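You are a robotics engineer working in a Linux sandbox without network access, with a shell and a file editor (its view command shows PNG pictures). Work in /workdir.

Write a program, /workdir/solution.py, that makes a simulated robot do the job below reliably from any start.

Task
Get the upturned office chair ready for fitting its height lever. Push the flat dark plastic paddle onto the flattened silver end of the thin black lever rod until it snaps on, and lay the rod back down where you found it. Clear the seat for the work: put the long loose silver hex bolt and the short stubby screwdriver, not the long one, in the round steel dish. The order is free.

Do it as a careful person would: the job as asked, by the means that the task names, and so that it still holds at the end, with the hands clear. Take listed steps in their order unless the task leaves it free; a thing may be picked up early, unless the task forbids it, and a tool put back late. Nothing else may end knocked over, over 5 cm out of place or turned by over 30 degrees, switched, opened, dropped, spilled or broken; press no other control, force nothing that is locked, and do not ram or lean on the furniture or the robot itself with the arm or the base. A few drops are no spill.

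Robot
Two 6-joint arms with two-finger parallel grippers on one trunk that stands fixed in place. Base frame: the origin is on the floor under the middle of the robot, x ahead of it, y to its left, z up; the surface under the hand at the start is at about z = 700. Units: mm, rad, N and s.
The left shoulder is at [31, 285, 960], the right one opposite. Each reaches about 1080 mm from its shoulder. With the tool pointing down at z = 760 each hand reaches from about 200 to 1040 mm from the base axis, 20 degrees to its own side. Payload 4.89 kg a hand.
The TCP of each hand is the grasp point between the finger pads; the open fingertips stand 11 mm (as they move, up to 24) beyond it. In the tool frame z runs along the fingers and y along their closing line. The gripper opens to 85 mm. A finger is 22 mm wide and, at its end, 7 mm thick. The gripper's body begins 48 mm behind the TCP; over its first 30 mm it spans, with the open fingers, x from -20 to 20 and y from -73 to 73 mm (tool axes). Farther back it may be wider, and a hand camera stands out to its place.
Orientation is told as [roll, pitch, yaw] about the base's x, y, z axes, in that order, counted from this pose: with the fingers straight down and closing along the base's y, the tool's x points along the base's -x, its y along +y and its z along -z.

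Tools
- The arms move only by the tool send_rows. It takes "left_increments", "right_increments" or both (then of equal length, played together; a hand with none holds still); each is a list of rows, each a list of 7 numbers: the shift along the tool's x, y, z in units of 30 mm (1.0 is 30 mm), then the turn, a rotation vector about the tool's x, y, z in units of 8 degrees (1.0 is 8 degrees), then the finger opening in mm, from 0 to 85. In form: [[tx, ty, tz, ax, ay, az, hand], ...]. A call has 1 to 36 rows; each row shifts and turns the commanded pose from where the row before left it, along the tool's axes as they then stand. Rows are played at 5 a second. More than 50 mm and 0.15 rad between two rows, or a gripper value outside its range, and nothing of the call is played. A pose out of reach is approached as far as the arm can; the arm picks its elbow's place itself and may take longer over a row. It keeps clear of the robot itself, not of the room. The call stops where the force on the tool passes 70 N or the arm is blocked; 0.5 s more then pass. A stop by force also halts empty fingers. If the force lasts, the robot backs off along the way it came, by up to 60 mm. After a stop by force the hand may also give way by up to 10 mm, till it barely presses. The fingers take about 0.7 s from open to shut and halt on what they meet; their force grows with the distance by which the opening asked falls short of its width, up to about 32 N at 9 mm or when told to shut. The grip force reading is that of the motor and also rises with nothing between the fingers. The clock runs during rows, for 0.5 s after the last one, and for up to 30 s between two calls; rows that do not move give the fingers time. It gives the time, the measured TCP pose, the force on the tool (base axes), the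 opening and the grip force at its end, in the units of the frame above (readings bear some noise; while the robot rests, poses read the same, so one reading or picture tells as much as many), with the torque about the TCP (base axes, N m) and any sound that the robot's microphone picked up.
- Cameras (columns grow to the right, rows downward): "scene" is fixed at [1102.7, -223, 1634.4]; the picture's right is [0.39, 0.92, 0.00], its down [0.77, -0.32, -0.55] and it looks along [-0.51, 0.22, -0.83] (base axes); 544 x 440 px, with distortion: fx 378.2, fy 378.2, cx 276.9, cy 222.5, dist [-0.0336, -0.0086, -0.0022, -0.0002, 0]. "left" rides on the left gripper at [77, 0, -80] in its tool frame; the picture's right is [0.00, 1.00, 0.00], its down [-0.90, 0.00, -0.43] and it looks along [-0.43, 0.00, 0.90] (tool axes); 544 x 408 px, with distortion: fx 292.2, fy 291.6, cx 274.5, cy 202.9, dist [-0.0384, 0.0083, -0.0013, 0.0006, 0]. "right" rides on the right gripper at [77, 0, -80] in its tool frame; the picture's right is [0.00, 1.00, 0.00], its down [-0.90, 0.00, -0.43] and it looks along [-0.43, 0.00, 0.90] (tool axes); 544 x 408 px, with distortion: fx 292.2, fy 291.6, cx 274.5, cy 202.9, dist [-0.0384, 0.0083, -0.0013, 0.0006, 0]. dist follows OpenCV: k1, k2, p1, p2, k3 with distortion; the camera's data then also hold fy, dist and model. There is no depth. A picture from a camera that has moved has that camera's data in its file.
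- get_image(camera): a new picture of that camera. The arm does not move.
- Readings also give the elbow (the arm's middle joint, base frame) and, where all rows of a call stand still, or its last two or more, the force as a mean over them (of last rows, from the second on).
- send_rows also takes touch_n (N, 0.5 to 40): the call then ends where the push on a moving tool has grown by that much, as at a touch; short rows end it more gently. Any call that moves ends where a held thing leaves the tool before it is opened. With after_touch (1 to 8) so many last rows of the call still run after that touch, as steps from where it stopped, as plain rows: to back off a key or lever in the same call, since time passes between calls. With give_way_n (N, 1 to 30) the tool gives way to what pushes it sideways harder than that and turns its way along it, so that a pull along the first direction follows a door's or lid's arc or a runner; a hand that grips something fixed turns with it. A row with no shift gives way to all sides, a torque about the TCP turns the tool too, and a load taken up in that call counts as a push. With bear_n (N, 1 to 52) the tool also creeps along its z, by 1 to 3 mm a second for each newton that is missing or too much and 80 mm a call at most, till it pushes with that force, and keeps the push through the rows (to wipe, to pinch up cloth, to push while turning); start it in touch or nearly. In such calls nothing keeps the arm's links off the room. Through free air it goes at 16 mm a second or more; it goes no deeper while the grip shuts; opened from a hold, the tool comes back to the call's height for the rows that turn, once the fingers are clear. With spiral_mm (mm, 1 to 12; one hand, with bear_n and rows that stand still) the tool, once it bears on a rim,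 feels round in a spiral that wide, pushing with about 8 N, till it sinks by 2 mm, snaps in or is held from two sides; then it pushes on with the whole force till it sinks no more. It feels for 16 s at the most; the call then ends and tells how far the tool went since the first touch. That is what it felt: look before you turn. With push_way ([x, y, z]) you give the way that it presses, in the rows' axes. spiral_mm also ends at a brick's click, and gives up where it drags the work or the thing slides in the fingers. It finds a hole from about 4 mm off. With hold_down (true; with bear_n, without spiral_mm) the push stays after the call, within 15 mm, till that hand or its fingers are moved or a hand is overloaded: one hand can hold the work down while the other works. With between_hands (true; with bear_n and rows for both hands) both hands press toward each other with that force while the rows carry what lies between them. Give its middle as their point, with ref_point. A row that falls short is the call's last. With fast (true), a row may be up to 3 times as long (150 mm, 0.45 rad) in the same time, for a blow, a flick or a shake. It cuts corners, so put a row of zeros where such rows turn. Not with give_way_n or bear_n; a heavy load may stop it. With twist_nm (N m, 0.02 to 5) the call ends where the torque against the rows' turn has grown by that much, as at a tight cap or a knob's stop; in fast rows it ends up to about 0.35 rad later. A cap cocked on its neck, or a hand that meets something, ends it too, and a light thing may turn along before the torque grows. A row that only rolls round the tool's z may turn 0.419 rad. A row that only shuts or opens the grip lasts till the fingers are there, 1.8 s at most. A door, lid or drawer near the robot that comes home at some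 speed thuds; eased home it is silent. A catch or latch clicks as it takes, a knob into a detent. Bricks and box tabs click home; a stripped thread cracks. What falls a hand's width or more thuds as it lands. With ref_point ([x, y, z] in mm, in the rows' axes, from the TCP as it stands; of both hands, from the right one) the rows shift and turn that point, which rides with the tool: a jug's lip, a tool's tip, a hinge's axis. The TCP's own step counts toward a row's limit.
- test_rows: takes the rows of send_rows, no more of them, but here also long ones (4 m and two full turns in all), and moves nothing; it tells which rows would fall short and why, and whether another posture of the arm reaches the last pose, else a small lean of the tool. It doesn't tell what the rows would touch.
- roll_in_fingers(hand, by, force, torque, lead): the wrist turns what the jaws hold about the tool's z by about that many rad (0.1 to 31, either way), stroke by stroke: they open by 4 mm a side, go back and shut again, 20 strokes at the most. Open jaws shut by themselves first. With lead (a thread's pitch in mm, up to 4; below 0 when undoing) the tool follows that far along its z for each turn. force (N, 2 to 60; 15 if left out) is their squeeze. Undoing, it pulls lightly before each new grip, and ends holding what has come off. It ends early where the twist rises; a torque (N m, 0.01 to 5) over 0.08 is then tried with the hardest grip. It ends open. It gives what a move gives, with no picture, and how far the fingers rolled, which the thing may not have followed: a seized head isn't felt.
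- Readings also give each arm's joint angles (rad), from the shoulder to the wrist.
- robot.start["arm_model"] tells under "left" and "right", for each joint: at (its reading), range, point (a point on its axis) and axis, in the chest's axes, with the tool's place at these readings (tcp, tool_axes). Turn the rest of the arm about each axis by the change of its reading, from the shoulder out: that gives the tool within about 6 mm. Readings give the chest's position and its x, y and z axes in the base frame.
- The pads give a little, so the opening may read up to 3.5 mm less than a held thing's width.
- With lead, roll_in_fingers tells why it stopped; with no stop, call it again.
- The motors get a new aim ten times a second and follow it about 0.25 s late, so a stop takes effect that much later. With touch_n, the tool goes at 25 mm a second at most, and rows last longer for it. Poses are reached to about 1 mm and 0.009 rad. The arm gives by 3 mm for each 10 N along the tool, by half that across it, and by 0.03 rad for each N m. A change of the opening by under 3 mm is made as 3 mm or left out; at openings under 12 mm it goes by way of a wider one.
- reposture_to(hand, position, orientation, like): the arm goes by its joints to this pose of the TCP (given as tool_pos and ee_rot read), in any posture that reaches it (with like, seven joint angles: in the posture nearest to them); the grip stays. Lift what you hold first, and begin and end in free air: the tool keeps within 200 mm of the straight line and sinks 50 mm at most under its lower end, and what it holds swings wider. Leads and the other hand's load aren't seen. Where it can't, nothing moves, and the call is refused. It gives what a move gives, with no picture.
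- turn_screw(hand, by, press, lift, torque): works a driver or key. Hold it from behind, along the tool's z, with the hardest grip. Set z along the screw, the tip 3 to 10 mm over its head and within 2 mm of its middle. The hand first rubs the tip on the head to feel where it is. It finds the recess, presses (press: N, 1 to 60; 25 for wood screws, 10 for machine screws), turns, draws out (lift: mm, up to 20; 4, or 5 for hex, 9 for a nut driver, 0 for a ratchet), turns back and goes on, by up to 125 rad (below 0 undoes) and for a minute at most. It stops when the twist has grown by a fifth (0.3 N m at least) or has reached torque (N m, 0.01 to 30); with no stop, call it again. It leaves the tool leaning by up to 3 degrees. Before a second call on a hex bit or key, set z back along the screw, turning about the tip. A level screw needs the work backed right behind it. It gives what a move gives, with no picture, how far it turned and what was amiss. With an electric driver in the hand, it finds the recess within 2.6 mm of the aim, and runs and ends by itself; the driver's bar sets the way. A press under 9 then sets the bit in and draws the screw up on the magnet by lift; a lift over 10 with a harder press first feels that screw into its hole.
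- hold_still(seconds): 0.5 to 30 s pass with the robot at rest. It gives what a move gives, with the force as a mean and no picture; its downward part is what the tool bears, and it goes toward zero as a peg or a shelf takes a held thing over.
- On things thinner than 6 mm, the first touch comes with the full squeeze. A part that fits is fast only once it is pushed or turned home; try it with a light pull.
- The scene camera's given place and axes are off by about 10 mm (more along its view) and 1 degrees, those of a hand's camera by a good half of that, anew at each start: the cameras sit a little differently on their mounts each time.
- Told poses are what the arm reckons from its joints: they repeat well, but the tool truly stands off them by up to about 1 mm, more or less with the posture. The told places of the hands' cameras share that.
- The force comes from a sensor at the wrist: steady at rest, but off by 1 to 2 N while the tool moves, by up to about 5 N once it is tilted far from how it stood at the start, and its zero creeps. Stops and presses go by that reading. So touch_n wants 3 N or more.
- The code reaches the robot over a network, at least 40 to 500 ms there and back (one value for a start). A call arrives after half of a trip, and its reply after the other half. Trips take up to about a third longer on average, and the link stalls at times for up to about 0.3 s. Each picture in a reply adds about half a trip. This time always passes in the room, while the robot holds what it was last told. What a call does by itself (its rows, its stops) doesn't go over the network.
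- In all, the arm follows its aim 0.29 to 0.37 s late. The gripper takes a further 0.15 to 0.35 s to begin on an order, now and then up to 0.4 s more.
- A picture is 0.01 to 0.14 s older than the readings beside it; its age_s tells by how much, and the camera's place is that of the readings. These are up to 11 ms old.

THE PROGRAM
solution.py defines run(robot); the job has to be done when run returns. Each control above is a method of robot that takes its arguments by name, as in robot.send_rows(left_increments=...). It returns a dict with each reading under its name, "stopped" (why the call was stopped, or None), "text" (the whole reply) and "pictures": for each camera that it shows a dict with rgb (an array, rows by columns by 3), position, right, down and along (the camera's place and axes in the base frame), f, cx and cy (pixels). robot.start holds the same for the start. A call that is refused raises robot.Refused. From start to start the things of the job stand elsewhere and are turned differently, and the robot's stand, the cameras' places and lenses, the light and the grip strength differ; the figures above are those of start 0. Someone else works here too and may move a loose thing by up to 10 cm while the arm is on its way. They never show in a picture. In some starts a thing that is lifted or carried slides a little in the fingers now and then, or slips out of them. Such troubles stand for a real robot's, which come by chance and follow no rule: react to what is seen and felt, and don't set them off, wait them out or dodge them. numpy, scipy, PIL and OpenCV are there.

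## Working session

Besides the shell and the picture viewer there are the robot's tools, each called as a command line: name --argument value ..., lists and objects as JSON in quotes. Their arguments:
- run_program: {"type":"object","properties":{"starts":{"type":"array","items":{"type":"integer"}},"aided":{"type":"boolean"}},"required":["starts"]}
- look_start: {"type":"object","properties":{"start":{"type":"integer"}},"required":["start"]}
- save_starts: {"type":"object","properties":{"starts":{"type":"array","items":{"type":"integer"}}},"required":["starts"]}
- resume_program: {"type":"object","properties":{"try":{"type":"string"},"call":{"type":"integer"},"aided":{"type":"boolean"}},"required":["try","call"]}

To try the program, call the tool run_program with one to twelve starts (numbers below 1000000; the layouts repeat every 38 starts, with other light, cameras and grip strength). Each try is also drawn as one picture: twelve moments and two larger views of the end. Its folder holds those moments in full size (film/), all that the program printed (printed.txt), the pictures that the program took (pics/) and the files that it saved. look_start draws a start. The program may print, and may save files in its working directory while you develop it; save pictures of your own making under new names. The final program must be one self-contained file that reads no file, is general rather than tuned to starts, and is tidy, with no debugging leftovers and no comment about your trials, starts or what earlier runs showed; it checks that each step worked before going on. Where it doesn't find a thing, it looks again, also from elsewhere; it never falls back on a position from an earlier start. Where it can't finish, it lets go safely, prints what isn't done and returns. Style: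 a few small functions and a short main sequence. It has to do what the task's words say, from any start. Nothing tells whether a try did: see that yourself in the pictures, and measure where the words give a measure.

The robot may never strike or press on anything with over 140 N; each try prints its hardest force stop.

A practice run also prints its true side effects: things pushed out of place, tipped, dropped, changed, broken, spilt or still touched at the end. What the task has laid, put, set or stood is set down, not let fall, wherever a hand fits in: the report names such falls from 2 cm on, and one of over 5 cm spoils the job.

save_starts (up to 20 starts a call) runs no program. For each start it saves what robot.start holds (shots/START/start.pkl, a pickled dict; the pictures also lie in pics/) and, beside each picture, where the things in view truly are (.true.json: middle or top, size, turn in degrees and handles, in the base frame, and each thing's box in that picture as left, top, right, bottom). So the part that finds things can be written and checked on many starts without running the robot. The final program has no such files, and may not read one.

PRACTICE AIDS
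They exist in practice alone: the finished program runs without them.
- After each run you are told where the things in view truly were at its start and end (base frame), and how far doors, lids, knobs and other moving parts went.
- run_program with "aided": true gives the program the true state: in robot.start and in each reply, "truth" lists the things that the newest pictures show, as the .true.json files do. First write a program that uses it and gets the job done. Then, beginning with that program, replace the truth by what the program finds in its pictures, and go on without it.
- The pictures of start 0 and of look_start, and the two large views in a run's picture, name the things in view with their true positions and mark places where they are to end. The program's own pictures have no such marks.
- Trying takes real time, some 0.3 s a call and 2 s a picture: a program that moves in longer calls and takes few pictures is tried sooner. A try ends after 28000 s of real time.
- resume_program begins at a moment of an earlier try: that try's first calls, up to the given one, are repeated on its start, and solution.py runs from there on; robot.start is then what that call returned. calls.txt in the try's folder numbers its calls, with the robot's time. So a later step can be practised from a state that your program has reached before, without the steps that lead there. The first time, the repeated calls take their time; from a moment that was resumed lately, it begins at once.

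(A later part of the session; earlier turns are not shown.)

View /workdir/v/m.png

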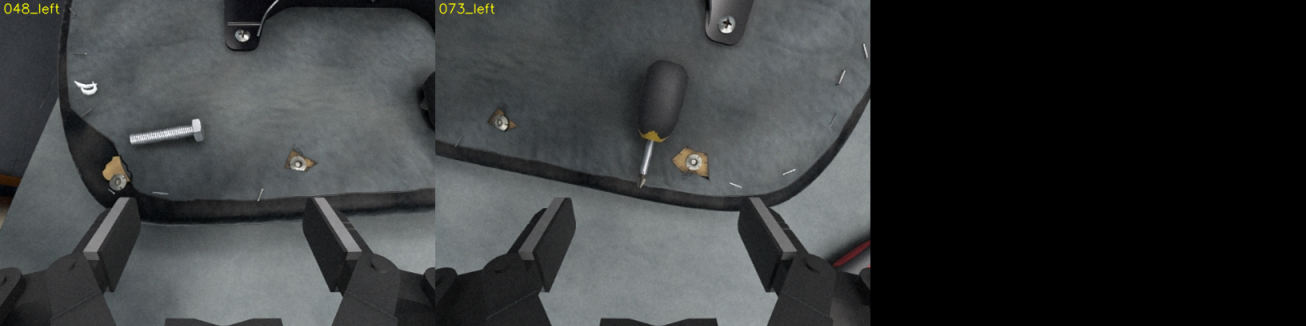

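```bash
cd /workdir && wc -l src/*.py && cat src/a_base.py src/b_view.py
```

```text
  146 src/a_base.py
  204 src/b_view.py
   96 src/c_looks.py
  109 src/d_room.py
  198 src/e_body.py
  109 src/f_find.py
  147 src/g_grasp.py
  193 src/h_task.py
 1202 total
"""Fit the paddle to the height lever and clear the bolt and the stubby screwdriver into the dish.

Lengths are in mm and forces in N. Angles are in degrees, except for the arms' joints.
"""
import functools
import itertools
from collections import namedtuple

import cv2
import numpy as np
from scipy import ndimage
from scipy.optimize import least_squares
from scipy.spatial.transform import Rotation

HANDS = ('left', 'right')
FOR_THE_DISH = ('bolt', 'stubby')
UP = np.array([0., 0., 1.])
DOWN = np.diag([-1., 1., -1.])      # the tool's axes with the fingers straight down
BENCH = 700.                        # height of the bench top
SEAT = BENCH + 70                   # height of the seat's upturned underside


class Trouble(Exception):
    """A step did not work."""


class Missing(Trouble):
    """A thing is nowhere to be seen."""


# ---------------------------------------------------------------- geometry

def turn(axis, degrees):
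    """Rotation matrices about one base axis."""
    return Rotation.from_rotvec(np.multiply.outer(degrees, np.eye(3)['xyz'.index(axis)]), degrees=True).as_matrix()


def unit(v):
    return v / np.linalg.norm(v, axis=-1, keepdims=True)


def dot(a, b):
    return np.sum(a * b, axis=-1)


def wrap(degrees):
    return (degrees + 180) % 360 - 180


def grid(*choices):
    """Every combination of the choices, as one array for each."""
    return np.array(list(itertools.product(*choices)), float).T


class Place(namedtuple('Place', 'x y z yaw score', defaults=[0.])):
    """Where a thing lies: its middle on the surface that bears it, and its heading."""

    @property
    def point(self):
        return np.array([self.x, self.y, self.z])

    def world(self, points):
        return np.asarray(points, float) @ turn('z', self.yaw).T + self.point

    def local(self, points):
        return (points - self.point) @ turn('z', self.yaw)

    def apart(self, other):
        return float(np.hypot(self.x - other[0], self.y - other[1]))


# ---------------------------------------------------------------- the arms as chains of balls

def finger_reach(gap):
    """How far the fingertips stand beyond the TCP."""
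    return np.sqrt(57.5 ** 2 - (gap / 2 - 5.5) ** 2) - 33


def finger_balls(gap):
    """Balls (x, y, z, radius) in the tool frame that fill the fingers and their linkage."""
    tip, y = finger_reach(gap), gap / 2
    balls = [(x, y + 3.5, tip - back, 3.5) for x in (-7.5, 0, 7.5) for back in (3.5, 11)]
    balls += [(x, y + 6, tip - back, 7) for x in (-5, 5) for back in (21, 32)]
    balls += [(x, y + 18, tip - 49, 15) for x in (-6, 6)]
    balls += [(0, y / 2 + 42, -54, 19), (0, y / 2 + 12, -52, 21), (0, 56, -76, 20)]
    return np.array(balls + [(x, -y, z, r) for x, y, z, r in balls])


PALM_BALLS = np.array([(0, 0, -95, 44), (0, 0, -135, 46), (55, 0, -108, 22), (82, 0, -92, 30)], float)


class Arm:
    """Inverse kinematics of one arm, elbow up.

    A posture is seven numbers: the TCP, the way the fingers point, and the last joint's angle.
    Straight lines between postures never run that joint past its stops.
    """
    UPPER, FORE, OFFSET, WRIST, HAND = 425., 392., 134., 100., 242.

    def __init__(self, name, start):
        model = start['arm_model'][name]
        self.side = 1 if name == 'right' else -1
        self.base = np.array(start['chest position']) + model['point'][0]
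        self.roll_limit = model['range'][6][1] - 0.06

    def solve(self, tcp, along):
        """The links' balls, the tool's x with the last joint at zero, and the elbow's bend (0 if out of reach)."""
        hub = tcp - self.HAND * along
        rel = hub - self.base
        span = np.maximum(np.hypot(rel[:, 0], rel[:, 1]), self.OFFSET + 1)
        bearing = np.arctan2(rel[:, 1], rel[:, 0]) - self.side * np.arcsin(self.OFFSET / span)
        out = np.stack([np.cos(bearing), np.sin(bearing), 0 * bearing], -1)
        inward = self.side * np.cross(UP, out)
        ahead = self.side * unit(np.cross(along, inward))
        wrist = hub - self.WRIST * ahead - self.OFFSET * inward
        far, high = dot(wrist - self.base, out), wrist[:, 2] - self.base[2]
        bend = np.arccos(np.clip((far ** 2 + high ** 2 - self.UPPER ** 2 - self.FORE ** 2)
                                 / (2 * self.UPPER * self.FORE), -1, 1))
        rise = np.arctan2(high, far) + np.arctan2(self.FORE * np.sin(bend), self.UPPER + self.FORE * np.cos(bend))
        elbow = self.base + self.UPPER * (np.cos(rise)[:, None] * out + np.sin(rise)[:, None] * UP)
        links = [(self.base + 138 * inward, elbow + 138 * inward, 6, 58), (elbow + 70 * inward, elbow, 2, 60),
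                 (elbow + 7 * inward, wrist + 7 * inward, 9, 44), (wrist - 13 * inward, wrist + 110 * inward, 4, 43),
                 (hub - 112 * ahead, hub, 4, 43), (hub - 22 * along, hub + 70 * along, 3, 43)]
        balls = [np.c_[a + t * (b - a), np.full(len(a), r)] for a, b, n, r in links for t in np.linspace(0, 1, n)]
        usable = (bend < 2.75) & (np.abs(dot(along, inward)) < 0.9) & (dot(ahead, out) > -0.2)
        return np.stack(balls, 1), -ahead, bend * usable

    def postures(self, tcp, axes):
        """The postures for tool poses."""
        tcp, axes = np.reshape(tcp, (-1, 3)), np.reshape(axes, (-1, 3, 3))
        along = axes[:, :, 2]
        zero = self.solve(tcp, along)[1]
        return np.c_[tcp, along, np.arctan2(dot(np.cross(zero, axes[:, :, 0]), along), dot(zero, axes[:, :, 0]))]

    def unfold(self, postures):
        """The tool's axes, the links' balls and the elbow's bend (0 where the arm cannot stand so)."""
        along, roll = unit(postures[:, 3:6]), postures[:, 6:]
        links, zero, bend = self.solve(postures[:, :3], along)
        x = np.cos(roll) * zero + np.sin(roll) * np.cross(along, zero)
        return np.stack([x, np.cross(along, x), along], -1), links, bend * (np.abs(roll[:, 0]) < self.roll_limit)


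def carried(balls, tcp, axes):
    """Balls given in the tool frame, in the base frame for each tool pose."""
    centres = tcp[:, None] + balls[:, :3] @ np.swapaxes(axes, 1, 2)
    return np.concatenate([centres, np.broadcast_to(balls[:, 3:], centres.shape[:2] + (1,))], -1)


# ---------------------------------------------------------------- pictures

class View:
    """A picture, the camera's true place, and the pixels in which nothing hides the work."""

    def __init__(self, picture, mount=np.zeros(6), blockers=()):
        self.picture, self.blockers = picture, np.reshape(blockers, (-1, 4))
        told = np.array([picture['right'], picture['down'], picture['along']], float)
        self.eye = picture['position'] + mount[:3] @ told
        self.axes = Rotation.from_rotvec(mount[3:6]).as_matrix() @ told
        self.focal = np.array([picture['f'], picture.get('fy', picture['f'])], float)
        self.middle = np.array([picture['cx'], picture['cy']], float)
        self.lens = np.array(picture.get('dist', np.zeros(5)), float)

    def project(self, points):
        seen = (points - self.eye) @ self.axes.T
        x, y = np.moveaxis(np.clip(seen[..., :2] / np.maximum(seen[..., 2:], 1e-3), -2, 2), -1, 0)
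        k1, k2, p1, p2 = self.lens[:4]
        r2 = x * x + y * y
        gain = 1 + k1 * np.minimum(r2, 2) + k2 * np.minimum(r2, 2) ** 2
        bent = [x * gain + 2 * p1 * x * y + p2 * (r2 + 2 * x * x), y * gain + 2 * p2 * x * y + p1 * (r2 + 2 * y * y)]
        return np.stack(bent, -1) * self.focal + self.middle

    def cast(self, pixels, height):
        """Where the pixels' rays meet a level plane."""
        matrix = np.array([[self.focal[0], 0, self.middle[0]], [0, self.focal[1], self.middle[1]], [0, 0, 1]])
        plain = cv2.undistortPoints(np.reshape(pixels, (-1, 1, 2)), matrix, self.lens)[:, 0]
        rays = np.c_[plain, np.ones(len(plain))] @ self.axes
        return self.eye + rays * (height - self.eye[2]) / rays[:, 2:]

    def clear(self):
        """1 at the pixels that no blocker covers."""
        mask = np.ones(self.picture['rgb'].shape[:2], np.float32)
        ring = np.linspace(0, 2 * np.pi, 16, endpoint=False)[:, None]
        for *centre, radius in self.blockers:
            ray = centre - self.eye
            if ray @ self.axes[2] > radius:
                across = unit(np.cross(ray, self.axes[1]))
                outline = centre + radius * (np.cos(ring) * across + np.sin(ring) * unit(np.cross(ray, across)))
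                cv2.fillConvexPoly(mask, np.round(self.project(outline)).astype(np.int32), 0)
        return mask

    def footprint(self, point):
        """The width of a pixel at a point."""
        return np.linalg.norm(self.eye - point) / self.focal[0]

    def from_above(self, centre, cells, step):
        """The picture laid on a level plane (rows along y, columns along x): log colours, NaN where unseen."""
        offsets = np.arange(-cells, cells + 1) * step
        x, y = np.meshgrid(centre[0] + offsets, centre[1] + offsets)
        where = self.project(np.stack([x, y, np.full_like(x, centre[2])], -1)).astype(np.float32)
        softness = max(0.5, 0.4 * step / self.footprint(centre))
        rgb = cv2.GaussianBlur(self.picture['rgb'].astype(np.float32), (0, 0), softness)
        colours = np.log(cv2.remap(rgb, where, None, cv2.INTER_LINEAR) + 6)
        colours[cv2.remap(self.clear, where, None, cv2.INTER_LINEAR) < 0.999] = np.nan
        return colours


def blur(layer, size):
    """A Gaussian blur that leaves out unseen cells."""
    seen = ~np.isnan(layer)
    total = cv2.GaussianBlur(np.where(seen, layer, np.float32(0)), (0, 0), size)
    return np.where(seen, total / (cv2.GaussianBlur(seen.astype(np.float32), (0, 0), size) + 1e-6), layer)


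def mean(terms):
    terms = list(terms)
    return sum(terms) / np.float32(len(terms))


def feature_maps(colours, pixel):
    """Lightness, tints and edges of a plane on which a pixel covers so many cells.

    Edges are given by the cosine and sine of twice their direction, which fade where there is none.
    """
    red, green, blue = np.moveaxis(colours, -1, 0)
    grain = max(1., pixel)
    maps = {'light': (red + green + blue) / 3, 'green': blur(green - (red + 0.5 * blue) / 1.5, 1.5 * grain),
            'yellow': (red + green) / 2 - blue}
    slopes = [np.gradient(layer * (grain / faint)) for layer, faint in
              ((blur(maps['light'], 0.7 * grain), 0.015), (maps['green'], 0.004))]
    squares = [(across + 1j * down) ** 2 for down, across in slopes]
    edges = np.nan_to_num(sum(squares) / (sum(map(np.abs, squares)) + 1)).astype(np.complex64)
    return {**maps, 'cos': edges.real.copy(), 'sin': edges.imag.copy()}


class Trial:
    """Tries a thing's looks against a view, at one heading and every middle on a grid at once.

    Spots are (along, across, up) from the thing's middle on the surface that bears it.
    """

    def __init__(self, view, centre, radius, reach, step):
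        self.view, self.centre, self.step = view, centre, step
        self.inner, self.margin = int(radius / step), int(reach / step) + 4
        self.yaw, self.planes = 0., {}

    def read(self, name, spot):
        along, across, up = spot
        if up not in self.planes:
            colours = self.view.from_above(self.centre + up * UP, self.inner + self.margin, self.step)
            self.planes[up] = feature_maps(colours, self.view.footprint(self.centre) / self.step)
        offset = complex(along, across) * np.exp(1j * np.radians(self.yaw)) / self.step
        row, column = round(offset.imag) + self.margin, round(offset.real) + self.margin
        return self.planes[up][name][row:row + 2 * self.inner + 1, column:column + 2 * self.inner + 1]

    def contrast(self, name, full, pairs):
        """From 0 to 1: how fully the first spot of each pair shows more of a feature than all the others."""
        shares = ((self.read(name, more) - functools.reduce(np.maximum, [self.read(name, spot) for spot in less]))
                  / np.float32(full) for more, *less in pairs)
        return mean(np.tanh(np.fmax(share, 0)) for share in shares)

    def edges(self, *lines):
        """Up to 1: how well edges run along these lines of spots."""
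        terms = []
        for a, b in itertools.chain(*map(itertools.pairwise, lines)):
            spot = ((a[0] + b[0]) / 2, (a[1] + b[1]) / 2, a[2])
            twice = 2 * (np.arctan2(b[1] - a[1], b[0] - a[0]) + np.radians(self.yaw + 90))
            terms.append(self.read('cos', spot) * float(np.cos(twice)) + self.read('sin', spot) * float(np.sin(twice)))
        return mean(terms)


def search(views, name, centre, radius, step, yaws, allowed=None):
    """The placing of a thing round centre (x, y, height of its support) that the views bear out best."""
    centre, looks = np.asarray(centre, float), LOOKS[name]
    trials = [Trial(view, centre, radius, looks.reach, step) for view in views]
    offsets = np.arange(-trials[0].inner, trials[0].inner + 1) * step
    x, y = np.meshgrid(centre[0] + offsets, centre[1] + offsets)
    weight = 1 if allowed is None else allowed(np.stack([x, y, np.full_like(x, centre[2])], -1))
    scores = []
    for yaw in yaws:
        for trial in trials:
            trial.yaw = yaw
        scores.append((weight * mean(looks.match(trial) for trial in trials)).astype(np.float32))
    scores = np.array(scores)
    top = scores.max()
    hills = ndimage.label(scores > top - 0.02, np.ones((3, 3, 3)))[0]
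    hill = np.nonzero(hills == hills.flat[scores.argmax()])
    middle = np.average([x[hill[1:]], y[hill[1:]], np.asarray(yaws)[hill[0]]], 1, scores[hill] - top + 0.021)
    return Place(*middle[:2], centre[2], wrap(middle[2]), float(top))


def locate(views, name, centre, radius, allowed=None):
    """Search coarsely at all headings, then finely round the best placing."""
    step, stride = LOOKS[name].step, LOOKS[name].stride
    found = search(views, name, centre, radius, step, np.arange(0, 360, stride), allowed)
    for share in (1 / 2, 1 / 5):
        yaws = [0] if stride == 360 else found.yaw + np.linspace(-2, 2, 9) * stride * share
        found = search(views, name, found.point, 8 * step * share, step * share, yaws)
    return found


# ---------------------------------------------------------------- the hand cameras' mounts

def bench_grain(view, centre, cells):
    """The bench top's fine mottle from above at 1 mm a cell, and where it is bare."""
    level = view.from_above(centre, cells, 1.).mean(-1)
    grain = np.nan_to_num(blur(level, 1.2) - blur(level, 6), nan=1)
    bare = cv2.erode((np.abs(grain) < 0.06).astype(np.uint8), np.ones((9, 9)))
    return grain * bare, bare


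def matching_spots(first, second, slack, half=24):
    """Pairs of cells at which two maps of the bench show the same patch."""
    pairs = []
    spots = range(half + slack, len(first[0]) - half - slack, half)
    for row, column in itertools.product(spots, spots):
        patch = np.s_[row - half:row + half + 1, column - half:column + half + 1]
        if min(first[1][patch].mean(), second[1][patch].mean()) < 0.95:
            continue
        wide = half + slack
        fit = cv2.matchTemplate(second[0][row - wide:row + wide + 1, column - wide:column + wide + 1],
                                first[0][patch], cv2.TM_CCOEFF_NORMED)
        _, likeness, _, (u, v) = cv2.minMaxLoc(fit)
        if likeness > 0.35 and 0 < min(u, v) and max(u, v) < 2 * slack:
            fine = [(a - c) / (2 * (a - 2 * b + c) - 1e-9) for a, b, c in (fit[v, u - 1:u + 2], fit[v - 1:v + 2, u])]
            pairs.append([(column, row), (column + u - slack + fine[0], row + v - slack + fine[1])])
    return np.reshape(pairs, (-1, 2, 2))


def fit_mount(pictures, centre, cells=230):
    """The shift and turn of a hand camera that make its views of the bench agree, and how many spots bear it out."""
    mount, spread = np.zeros(6), np.array([6, 6, 6, 0.012, 0.012, 0.012])
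    for slack in (24, 6):
        views = [View(picture, mount) for picture in pictures]
        grains = [bench_grain(view, centre, cells) for view in views]
        ties = []
        for i, j in itertools.combinations(range(len(views)), 2):
            pairs = matching_spots(grains[i], grains[j], slack) + centre[:2] - cells
            if len(pairs):
                points = np.concatenate([pairs, np.full((len(pairs), 2, 1), BENCH)], -1)
                ties.append((i, j, views[i].project(points[:, 0]), views[j].project(points[:, 1])))

        def misfit(mount):
            views = [View(picture, mount) for picture in pictures]
            gaps = [(views[i].cast(a, BENCH) - views[j].cast(b, BENCH))[:, :2].ravel() for i, j, a, b in ties]
            return np.concatenate(gaps + [mount / spread])

        solution = least_squares(misfit, mount, loss='cauchy', f_scale=1., x_scale=spread)
        mount = solution.x
    return mount, int(np.sum(np.abs(solution.fun[:-6]).reshape(-1, 2).max(1, initial=0) < 1))
```

```bash
cd /workdir && cat src/c_looks.py src/d_room.py
```

```text
# ---------------------------------------------------------------- what the things look like

SEAT_MIDDLE = np.array([-30., 23.])     # from the column, in the chair's axes, like the outline of the seat's cover
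COVER = np.array([(-40, -222), (20, -216), (80, -199), (128, -181), (149, -157), (161, -100), (162, -10), (161, 92),
                  (152, 188), (140, 230), (92, 259), (20, 267), (-70, 266), (-148, 248), (-220, 182), (-221, 110),
                  (-218, 20), (-215, -70), (-209, -136), (-193, -181), (-154, -209), (-100, -221)])
SIDES = (-1, 1)


def line(a, b, up, count):
    return [(*spot, up) for spot in np.linspace(a, b, count + 1)]


def circle(radius, up, count):
    return [(radius * np.cos(angle), radius * np.sin(angle), up) for angle in np.linspace(0, 2 * np.pi, count + 1)]


def seat_outline(scale, up):
    return [(*spot, up) for spot in SEAT_MIDDLE + scale * (COVER - SEAT_MIDDLE)]


def chair_match(trial):
    """A grey cover inside a black rim, paler bench round it, and a black plate with four screws on it."""
    cover = zip(seat_outline(0.97, 0), seat_outline(1.025, 0))
    bench = zip(seat_outline(1.2, -70), seat_outline(1.05, -35))
    plate = [((way * 70, v, 0), (way * 46, v, 0)) for way in SIDES for v in (-40, 0, 40)]
    plate += [((u, 5 + way * 122, 0), (u, 5 + way * 109, 0)) for way in SIDES for u in (-50, -20, 20, 50)]
    corners = [(ahead * 76, 5 + way * 100, way) for ahead in SIDES for way in SIDES]
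    screws = [((u, v, 4), (u, v + way * 11, 4), (u * 1.12, v, 4), (u * 0.85, v, 4)) for u, v, way in corners]
    return (0.35 * trial.contrast('light', 0.4, cover) + 0.25 * trial.contrast('light', 1, bench)
            + 0.25 * trial.contrast('light', 0.4, plate) + 0.15 * trial.contrast('light', 0.8, screws))


def dish_match(trial):
    """A round rim over a round floor, less green than the bench."""
    steel = zip(circle(92, 41, 16), circle(60, 41, 16))
    return (0.65 * trial.edges(circle(74.5, 41, 40)) + 0.2 * trial.edges(circle(66, 2, 24))
            + 0.15 * trial.contrast('green', 0.03, steel))


def bolt_match(trial):
    """A bright bar of the right length on a darker ground."""
    bar = [((u, 0, up), (u, -10, up), (u, 10, up)) for u, up in zip(range(-17, 27, 6), [8] * 4 + [5] * 4)]
    ends = [((24, 0, 5), (35, 0, 5)), ((-25, 0, 8), (-37, 0, 8))]
    head = [((-25, way * 4, 8), (-12, way * 9, 8)) for way in SIDES]
    sides = [line((-19, way * 4.5), (28, way * 4.5), 8, 6) for way in SIDES]
    return (0.45 * trial.contrast('light', 0.6, bar) + 0.2 * trial.contrast('light', 0.6, ends)
            + 0.1 * trial.contrast('light', 0.6, head) + 0.25 * trial.edges(*sides))


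def stubby_match(trial):
    """A yellow collar between a fat dark handle and a short bright shaft."""
    collar = [((8, v, 14), (-10, v, 14), (24, v, 14)) for v in (-5, 0, 5)]
    shaft = [((u, 0, 14), (u, -7, 14), (u, 7, 14)) for u in (16, 21, 26, 31)]
    handle = [line((-39, way * 16), (-5, way * 15), 16, 5) for way in SIDES]
    return (0.4 * trial.contrast('yellow', 0.4, collar) + 0.35 * trial.contrast('light', 0.5, shaft)
            + 0.25 * trial.edges(*handle))


def rod_match(trial):
    """A thin dark bar with a collar, sloping down to a pale blade."""
    spots = [(u, 4 * round(2 + u / 100)) for u in range(-85, 135, 12)]
    bar = [((u, way * 9, up), (u, way * 2.5, up)) for u, up in spots for way in SIDES]
    sides = [line((u - 1, way * 4), (u + 1, way * 4), up, 1) for u, up in spots[::2] for way in SIDES]
    collar = [((52 + ahead * 9, way * 7.5, 12), (52, way * 7.5, 12)) for way in SIDES for ahead in SIDES]
    end = [((142, way * 1.5, 12), (133, way * 1.5, 12)) for way in SIDES]
    blade = [((u, 0, 4), (u + 36, way * 3, 4)) for u in (-120, -112, -104) for way in SIDES]
    return (0.35 * trial.contrast('light', 0.4, bar) + 0.2 * trial.edges(*sides)
            + 0.2 * trial.contrast('light', 0.4, collar) + 0.1 * trial.contrast('light', 0.3, end)
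            + 0.15 * trial.contrast('light', 0.5, blade))


def paddle_match(trial):
    """An outline that tapers to the socket, less green and mostly darker than the bench."""
    top = [line((38.5, -12), (38.5, 12), 14, 3), line((-38.5, -12), (-38.5, 12), 14, 3)]
    for way in SIDES:
        top += [line((-26, way * 23), (8, way * 23), 14, 4), line((10, way * 23), (38, way * 13), 14, 4),
                line((-37, way * 16), (-31, way * 22), 14, 1)]
    rim = [((u, way * (v + 8), 14), (u, way * (v - 5), 14)) for way in SIDES
           for u, v in ((-25, 23), (-10, 23), (5, 23), (20, 19), (32, 15))]
    rim += [((way * 47, v, 14), (way * 33, v, 14)) for way in SIDES for v in (-7, 7)]
    return (0.55 * trial.edges(*top) + 0.3 * trial.contrast('green', 0.04, rim)
            + 0.15 * trial.contrast('light', 0.3, rim))


Looks = namedtuple('Looks', 'match reach step stride sure distance slant')
Looks.__doc__ = """How to find a thing: its score, how far its spots lie from its middle, the coarse search's steps
in place and heading, the score that proves it, and the distance and slant from which it shows best."""
LOOKS = {'chair': Looks(chair_match, 380, 8., 5, 0.3, 300, 0),
         'dish': Looks(dish_match, 95, 3., 360, 0.6, 260, 10),
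         'bolt': Looks(bolt_match, 40, 2., 9, 0.75, 190, 0),
         'stubby': Looks(stubby_match, 45, 2., 9, 0.72, 190, 0),
         'rod': Looks(rod_match, 145, 3., 3, 0.68, 260, 0),
         'paddle': Looks(paddle_match, 50, 2., 9, 0.55, 190, 25)}


# ---------------------------------------------------------------- the room's obstacles

def row_of_balls(first, last, height, radius, across=0.):
    count = int((last - first) / radius / 1.3) + 2
    return [(x, across, height, radius) for x in np.linspace(first, last, count)]


SHAPES = {name: np.array(balls, float) for name, balls in {
    'bolt': row_of_balls(-16, 24, 6, 5) + [(-24, 0, 9, 9)],
    'stubby': row_of_balls(-33, -3, 16, 15) + row_of_balls(12, 43, 16, 5),
    'rod': row_of_balls(-130, 132, 8, 4.5) + [(52, 0, 10, 9.5)],
    'paddle': [ball for across in (-16, 0, 16) for ball in row_of_balls(-32, 32 - abs(across), 7, 6.5, across)],
}.items()}
FITTED = -134.      # the paddle's middle from the rod's, once it is on
SHAPES['lever'] = np.r_[SHAPES['rod'], SHAPES['paddle'] + [FITTED, 0, 0, 0]]


def placed(balls, place):
    return np.c_[place.world(balls[:, :3]), balls[:, 3]]


def corner(a, b):
    """The distance from a solid, given how far a point is outside it in two square directions."""
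    return np.hypot(np.maximum(a, 0), np.maximum(b, 0)) + np.minimum(np.maximum(a, b), 0)


def off_seat(chair, points):
    """How far outside the seat's outline points are, seen from above."""
    u, v = np.moveaxis(np.abs(chair.local(points)[..., :2] - SEAT_MIDDLE), -1, 0)
    return corner(u - 105, v - 162) - 100


def off_mechanism(chair, points):
    """The distance from the tilt mechanism, its knob and the gas lift."""
    u, v, z = np.moveaxis(chair.local(points), -1, 0)
    return np.minimum.reduce([
        corner(corner(np.abs(u) - 89, np.abs(np.abs(v - 5) - 100) - 15), z - 7),
        corner(corner(np.abs(u) - 56, np.abs(v - 5) - 100), z - 14),
        corner(corner(np.abs(u) - 48, np.abs(v + 8) - 66), z - 46),
        corner(np.hypot(u, v - 85) - 33, z - 130),
        np.hypot(u, v) - np.where(z < 190, 17, 28)])


def off_chair(chair, points, give):
    """The distance from the chair. Its five legs can swing round, so they count as a solid cone."""
    radius, z = np.hypot(points[..., 0] - chair.x, points[..., 1] - chair.y), points[..., 2] - chair.z
    legs = corner(radius - 325, np.maximum(0.97 * (340 + 0.245 * np.minimum(radius, 300) - z), z - 505))
    return np.minimum.reduce([corner(off_seat(chair, points), z + give), off_mechanism(chair, points), legs])


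def off_dish(dish, points):
    """The distance from the dish's flaring wall."""
    radius, z = np.hypot(points[..., 0] - dish.x, points[..., 1] - dish.y), points[..., 2] - dish.z
    share = np.clip(z / 40, 0, 1)
    return np.hypot(radius - 66 - 7 * share, z - 40 * share) - 3


def off_trunk(points):
    return corner(points[..., 0] - 160, points[..., 2] - 810)


def between(balls, others):
    """For each row of balls, the least gap to the other balls."""
    a, b = balls[..., :3], others[..., :3]
    squares = dot(a, a)[..., None] - 2 * a @ np.swapaxes(b, -1, -2) + dot(b, b)[..., None, :]
    return (np.sqrt(np.maximum(squares, 0)) - balls[..., 3:] - others[..., None, :, 3]).min((-1, -2))


class Room:
    """Where the chair and the loose things were last seen."""

    def __init__(self):
        self.chair, self.things = None, {}

    def clearance(self, balls, floor=BENCH, give=0., ignore=None):
        """For each row of balls, the least gap to anything known; bench and seat count as lower by give."""
        points = balls[..., :3]
        distances = [points[..., 2] - floor + give, off_trunk(points)]
        if self.chair:
            distances.append(off_chair(self.chair, points, give))
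        if 'dish' in self.things:
            distances.append(off_dish(self.things['dish'], points))
        gaps = [(np.minimum.reduce(distances) - balls[..., 3]).min(-1)]
        gaps += [between(balls, placed(SHAPES[name], place)) for name, place in self.things.items()
                 if name in SHAPES and name != ignore]
        return np.minimum.reduce(gaps)

    def supports(self, name):
        """The heights at which a thing may lie, each with a test of where."""
        def on_seat(points):
            return (off_seat(self.chair, points) < -10) & (off_mechanism(self.chair, points + 8 * UP) > 3)

        def on_bench(points):
            others = [placed(SHAPES[key], place) for key, place in self.things.items() if key in SHAPES and key != name]
            free = [np.linalg.norm(points - ball[:3], axis=-1) > 14 for ball in itertools.chain(*others)]
            return np.logical_and.reduce([off_seat(self.chair, points) > 0] + free)

        return [(SEAT, on_seat), (BENCH, on_bench)] if name in FOR_THE_DISH else [(BENCH, on_bench)]

    def screens(self):
        """Balls that fill the upright parts of the chair, which hide what lies behind them."""
        if not self.chair:
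            return np.zeros((0, 4))
        balls = [(0, 0, z, 20 if z < 200 else 30) for z in range(50, 420, 20)]
        balls += [(0, 85, z, 33) for z in range(20, 110, 20)]
        balls += [(u, v, 20, 30) for u in (-18, 18) for v in range(-66, 50, 22)]
        return placed(np.array(balls, float), self.chair)
```

```bash
cd /workdir && cat src/e_body.py src/f_find.py
```

```text
# ---------------------------------------------------------------- moving the hands

CAMERA = np.array([77., 0., -80.])      # in the tool frame
NO_LOAD = np.zeros((0, 4))
STRETCHED = 0.3                         # the least bend of an elbow
CLUTTER = BENCH + 35                    # small things on the bench stay below this height


def other(hand):
    return HANDS[hand == 'left']


def tool_axes(yaw, lean=0.):
    """Fingers down, then leaning away from the camera's side; at no yaw the camera is toward the robot."""
    return turn('z', yaw) @ turn('y', -np.asarray(lean, float)) @ DOWN


def effort(a, b):
    """How many rows of a move lie between postures."""
    change = np.abs(b - a)
    return np.maximum(np.linalg.norm(change[..., :3], axis=-1) / 32,
                      (np.linalg.norm(change[..., 3:6], axis=-1) * 1.2 + change[..., 6]) / 0.12)


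def spread_along(corners, density=1.):
    """Postures at even steps along straight lines, without the first."""
    return np.concatenate([np.linspace(a, b, int(effort(a, b) * density) + 2)[1:]
                           for a, b in zip(corners, corners[1:])])


class Body:
    """The robot, with what it holds and what it knows of the room."""

    def __init__(self, robot):
        self.robot, self.now, self.room = robot, robot.start, Room()
        self.arms = {hand: Arm(hand, robot.start) for hand in HANDS}
        self.aim = {hand: self.pose(hand) for hand in HANDS}
        self.opening = {hand: 85. for hand in HANDS}
        self.held = {hand: None for hand in HANDS}      # the grasp on what each hand holds
        self.source, self.found = {}, {}                # where each hand took its load; where things first lay
        self.mount = {hand: np.zeros(6) for hand in HANDS}
        self.random = np.random.default_rng(0)

    def pose(self, hand):
        axes = Rotation.from_euler('xyz', self.now[hand + '_ee_rot']).as_matrix() @ DOWN
        return np.array(self.now[hand + '_tool_pos'], float), axes

    def posture(self, hand):
        return self.arms[hand].postures(*self.pose(hand))[0]

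    def gap(self, hand):
        return self.now[hand + '_finger_gap']

    def balls(self, hand, postures, gap=None, load=None):
        """The links' balls, the balls of the palm, the fingers and their load, and the elbow's bend."""
        axes, links, bend = self.arms[hand].unfold(postures)
        fingers = finger_balls(self.gap(hand) if gap is None else gap)
        if load is None:
            load = self.held[hand].load if self.held[hand] else NO_LOAD
        own = np.concatenate([PALM_BALLS, fingers, load])
        return links, carried(own, postures[:, :3], axes), bend

    def clearance(self, hand, postures, gap=None, load=None, alone=False, floor=BENCH, **fingers):
        """How much room the arm has in each posture; below zero where it would touch or cannot reach."""
        links, own, bend = self.balls(hand, postures, gap, load)
        palm, rest = np.split(own, [len(PALM_BALLS)], 1)
        gaps = [self.room.clearance(links[:, 6:], floor) - 12, self.room.clearance(palm, floor) - 4,
                self.room.clearance(rest, floor, **fingers), between(own, links[:, :15]) - 10,
                np.where(bend > STRETCHED, 1000., -1000.)]
        if not alone:
            neighbour = np.concatenate(self.balls(other(hand), self.posture(other(hand))[None])[:2], 1)[0]
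            gaps.append(between(np.concatenate([links, own], 1), neighbour) - 15)
        return np.minimum.reduce(gaps)

    def call(self, tool, **arguments):
        self.now = getattr(self.robot, tool)(**arguments)
        for hand in HANDS:
            if np.linalg.norm(self.aim[hand][0] - self.pose(hand)[0]) > 2.5:
                self.aim[hand] = self.pose(hand)
        return self.now

    def rows(self, hand, tcps, axes, step=45.):
        """Rows that lead the tool through these poses, each with the pose at which it ends."""
        rows, (before, stance) = [], self.aim[hand]
        for tcp, frame in zip(tcps, axes):
            spin = Rotation.from_matrix(stance.T @ frame).as_rotvec()
            count = int(max(np.linalg.norm(tcp - before) / step, np.linalg.norm(spin) / 0.14)) + 1
            shift, small_turn = (tcp - before) / count, Rotation.from_rotvec(spin / count).as_matrix()
            for _ in range(count):
                row = np.r_[shift @ stance / 30, np.degrees(spin / count) / 8, self.opening[hand]]
                before, stance = before + shift, stance @ small_turn
                rows.append((row.tolist(), (before, stance)))
        return rows

    def play(self, hand, tcps, axes, step=45., **options):
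        """Send the tool through these poses; tell why it stopped, if it did."""
        rows = self.rows(hand, tcps, axes, step)
        for first in range(0, len(rows), 36):
            batch, poses = zip(*rows[first:first + 36])
            self.aim[hand] = poses[-1]
            if self.call('send_rows', **{hand + '_increments': list(batch)}, **options)['stopped']:
                self.aim[hand] = self.pose(hand)
                return self.now['stopped']
        return None

    def slide(self, hand, tcp, axes=None, step=15., **options):
        """Move the tool in a straight line; tell why it stopped, if it did."""
        return self.play(hand, [tcp], [self.aim[hand][1] if axes is None else axes], step, **options)

    def set_fingers(self, hand, opening):
        self.opening[hand] = float(opening)
        self.play(hand, *([part] * 3 for part in self.aim[hand]))

    def route(self, hand, goal):
        """The corners of a clear way to a posture, or None."""
        start = self.posture(hand)
        own = self.balls(hand, np.array([start, goal]))[1]
        needed = min(12, *self.clearance(hand, np.array([start, goal])) - 2)
        floor = min(CLUTTER, np.min(own[..., 2] - own[..., 3]) - needed - 8)

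        def is_clear(corners):
            return all(self.clearance(hand, spread_along(corners, density), floor=floor).min() >= max(needed, -30)
                       for density in (0.25, 1.5))

        if is_clear([start, goal]):
            return [start, goal]
        for boldness in (1, 1.5, 2):
            shares = np.sort(self.random.uniform(-0.3, 1.3, (600, 2, 1)), 1).clip(0, 1)
            aside = self.random.uniform([-260, -200, -60, -.5, -.5, 0, -.6], [60, 200, 200, .5, .5, 0, .6], (600, 2, 7))
            aside[:300, 1] = aside[:300, 0]
            vias = start + shares * (goal - start) + self.random.uniform(0.1, boldness, (600, 1, 1)) * aside
            vias = vias[self.clearance(hand, vias.reshape(-1, 7), floor=floor).reshape(-1, 2).min(1) > needed]
            lengths = effort(start, vias[:, 0]) + effort(vias[:, 0], vias[:, 1]) + effort(vias[:, 1], goal)
            for pair in vias[np.argsort(lengths)[:120]]:
                if is_clear([start, *pair, goal]):
                    return [start, *pair, goal]
        return None

    def go(self, hand, goal, corners=None):
        """Take the hand to a posture by a clear way."""
        corners = corners or self.route(hand, goal)
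        if corners is None:
            raise Trouble(f'no clear way for the {hand} hand')
        path = spread_along(corners, 1.6 if self.held[hand] else 1)
        stopped = self.play(hand, path[:, :3], self.arms[hand].unfold(path)[0])
        if stopped or np.linalg.norm(self.pose(hand)[0] - goal[:3]) > 8:
            raise Trouble(f'the {hand} hand did not arrive: {stopped}')

    def park(self, hand):
        """Draw the hand back to its own side, high above the bench."""
        arm = self.arms[hand]
        goal = arm.postures(arm.base + [320, -40 * arm.side, 220], DOWN)[0]
        if effort(self.posture(hand), goal) > 1:
            self.go(hand, goal)

    def look(self, camera):
        """A new picture, with the robot's own parts and the chair's uprights masked out."""
        picture = self.robot.get_image(camera=camera)['pictures'][camera]
        blockers = [self.room.screens()]
        for hand in HANDS:
            links, own, _ = self.balls(hand, self.posture(hand)[None])
            blockers += [links[0], own[0] + [0, 0, 0, 2]]
        return View(picture, self.mount.get(camera, np.zeros(6)), np.concatenate(blockers))

    def viewpoints(self, hand, target, distance, slant=0., bearing=None):
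        """Postures that show the target from about this distance, slant and bearing, with their costs."""
        yaws, slants, ranges = grid(range(-180, 180, 15), range(-60, 61, 10), (distance, 0.8 * distance))
        axes = tool_axes(yaws, slants - 18)
        sight = tool_axes(yaws, slants)[:, :, 2]
        postures = self.arms[hand].postures(target - ranges[:, None] * sight - axes @ CAMERA, axes)
        costs = np.abs(np.abs(slants) - slant) + 0.2 * (distance - ranges) + 0.4 * effort(self.posture(hand), postures)
        if bearing is not None:
            costs += 0.5 * np.abs(wrap(yaws - bearing))
        clear = self.clearance(hand, postures, floor=CLUTTER, alone=True) > 15
        if self.room.chair:
            rays = target - np.linspace(30, distance, 12)[:, None, None] * sight
            costs += 40 * (off_mechanism(self.room.chair, rays).min(0) < 15)
        return postures[clear], costs[clear]

    def look_at(self, target, distance, hands=HANDS, **wishes):
        """Take a picture of a spot with the hand that gets the best view of it; None if neither can."""
        options = [(cost, hand, posture) for hand in hands
                   for posture, cost in zip(*self.viewpoints(hand, np.asarray(target, float), distance, **wishes))]
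        for _, hand, posture in sorted(options, key=lambda option: option[0])[:6]:
            if self.reach(hand, posture):
                return self.look(hand)
        return None

    def reach(self, hand, goal):
        """Go to a posture, having parked the other hand unless it holds something; False if no way leads there."""
        if not self.held[other(hand)]:
            self.park(other(hand))
        corners = self.route(hand, goal) if self.clearance(hand, goal[None])[0] > 0 else None
        if corners:
            self.go(hand, goal, corners)
        return bool(corners)


# ---------------------------------------------------------------- finding things

def find_chair(body):
    """Draw both hands back and look ahead for the chair, whose legs reach out over the bench."""
    views = []
    for height, yaw in ((1150, 10), (1250, -10)):
        for hand, arm in body.arms.items():
            body.go(hand, arm.postures([430, -230 * arm.side, height], tool_axes(yaw * arm.side, 35))[0])
        views += [body.look(hand) for hand in HANDS]
        chair = locate(views, 'chair', [1000, 0, SEAT], 500)
        if chair.score > LOOKS['chair'].sure:
            body.room.chair = chair
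            return
    raise Trouble('the chair is not to be seen')


def calibrate(body, hand):
    """Learn how a hand's camera sits on its mount, from views of the bench before the chair."""
    chair = body.room.chair
    way = unit((body.arms[hand].base - chair.point) * [1, 1, 0])
    ahead = np.degrees(np.arctan2(-way[1], -way[0]))
    for aside in (0, -160, 160):
        spot = np.r_[chair.point[:2], BENCH] + 500 * way + aside * body.arms[hand].side * np.cross(UP, way)
        views = [body.look_at(spot, distance, [hand], slant=slant, bearing=ahead + yaw)
                 for distance, slant, yaw in ((420, 10, 0), (260, 20, -60), (260, 20, 60), (230, 40, 0))]
        body.mount[hand], spots = fit_mount([view.picture for view in views if view], spot)
        if spots > 100:
            return
    raise Trouble(f'the {hand} camera shows too little of the bench')


def sight(room, view, name, centre, radius, level=None):
    """The likeliest place of a thing round a spot in one view, on any support or the one at that level."""
    places = [locate([view], name, [centre[0], centre[1], height], radius, allowed)
              for height, allowed in room.supports(name) if level in (None, height)]
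    return max(places, key=lambda place: place.score)


def look_round(body, spot, names, slant=15):
    """Take a wide view of a spot and note the things, not yet known, that it seems to show."""
    view = body.look_at(spot, 300 if spot[2] == SEAT else 400, slant=slant)
    for name in names:
        if view and name not in body.room.things:
            place = sight(body.room, view, name, spot, 260, spot[2])
            if place.score > 0.9 * LOOKS[name].sure:
                body.room.things[name] = place
    return view


def survey(body):
    """Find the chair, set up the cameras and take stock of the seat."""
    find_chair(body)
    for hand in HANDS:
        calibrate(body, hand)
    views = [look_round(body, spot, (), 0) for spot in seat_spots(body.room.chair)[:2]]
    views = [view for view in views if view]
    if views:
        body.room.chair = locate(views, 'chair', body.room.chair.point, 40)
    for name in FOR_THE_DISH:
        places = [sight(body.room, view, name, body.room.chair.world([*SEAT_MIDDLE, 0]), 280, SEAT) for view in views]
        places = [place for place in places if place.score > 0.9 * LOOKS[name].sure]
        if places:
            body.room.things[name] = max(places, key=lambda place: place.score)


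def seat_spots(chair):
    """The seat's quarters, the nearer ones first."""
    spots = chair.world([(*(SEAT_MIDDLE + (ahead * 80, way * 120)), 0) for ahead in SIDES for way in SIDES])
    return sorted(spots, key=lambda spot: (spot - chair.point) @ unit(chair.point * [1, 1, 0]))


def search_spots(body, name):
    """Where to look for a thing, in the order of likelihood."""
    chair, last = body.room.chair, body.room.things.get(name)
    bench = [np.array([x, y, BENCH]) for x in (550, 750, 380) for y in (-130, 230, -380, 450)]
    spots = [spot for spot in bench if off_seat(chair, spot) > 40]
    if name in FOR_THE_DISH:
        spots = seat_spots(chair) + spots
    return [last.point] + sorted(spots, key=last.apart) if last else spots


def look_closely(body, name):
    """Prove a thing's noted place by a close look, following it if it has moved; else forget the place."""
    looks, guess = LOOKS[name], body.room.things[name]
    for slant in (looks.slant, looks.slant + 20, looks.slant):
        view = body.look_at(guess.point, looks.distance, slant=slant)
        place = sight(body.room, view, name, guess, 130, guess.z) if view else guess._replace(score=0)
        if place.score > looks.sure and place.apart(guess) < 40:
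            body.room.things[name] = place
            return place
        if place.score < 0.8 * looks.sure:
            break
        guess = place
    del body.room.things[name]
    return None


def find(body, name):
    """Where a thing lies now. Looks where it was last seen, then everywhere, then again from other angles."""
    spots = search_spots(body, name)
    if name in body.room.things and (place := look_closely(body, name)):
        return place
    for slant, spot in itertools.product((15, 35), spots):
        look_round(body, spot, {name, 'dish', 'rod', 'paddle'} if spot[2] == BENCH else {name}, slant)
        if name in body.room.things and (place := look_closely(body, name)):
            return place
    raise Missing(f'the {name} is not to be seen')
```

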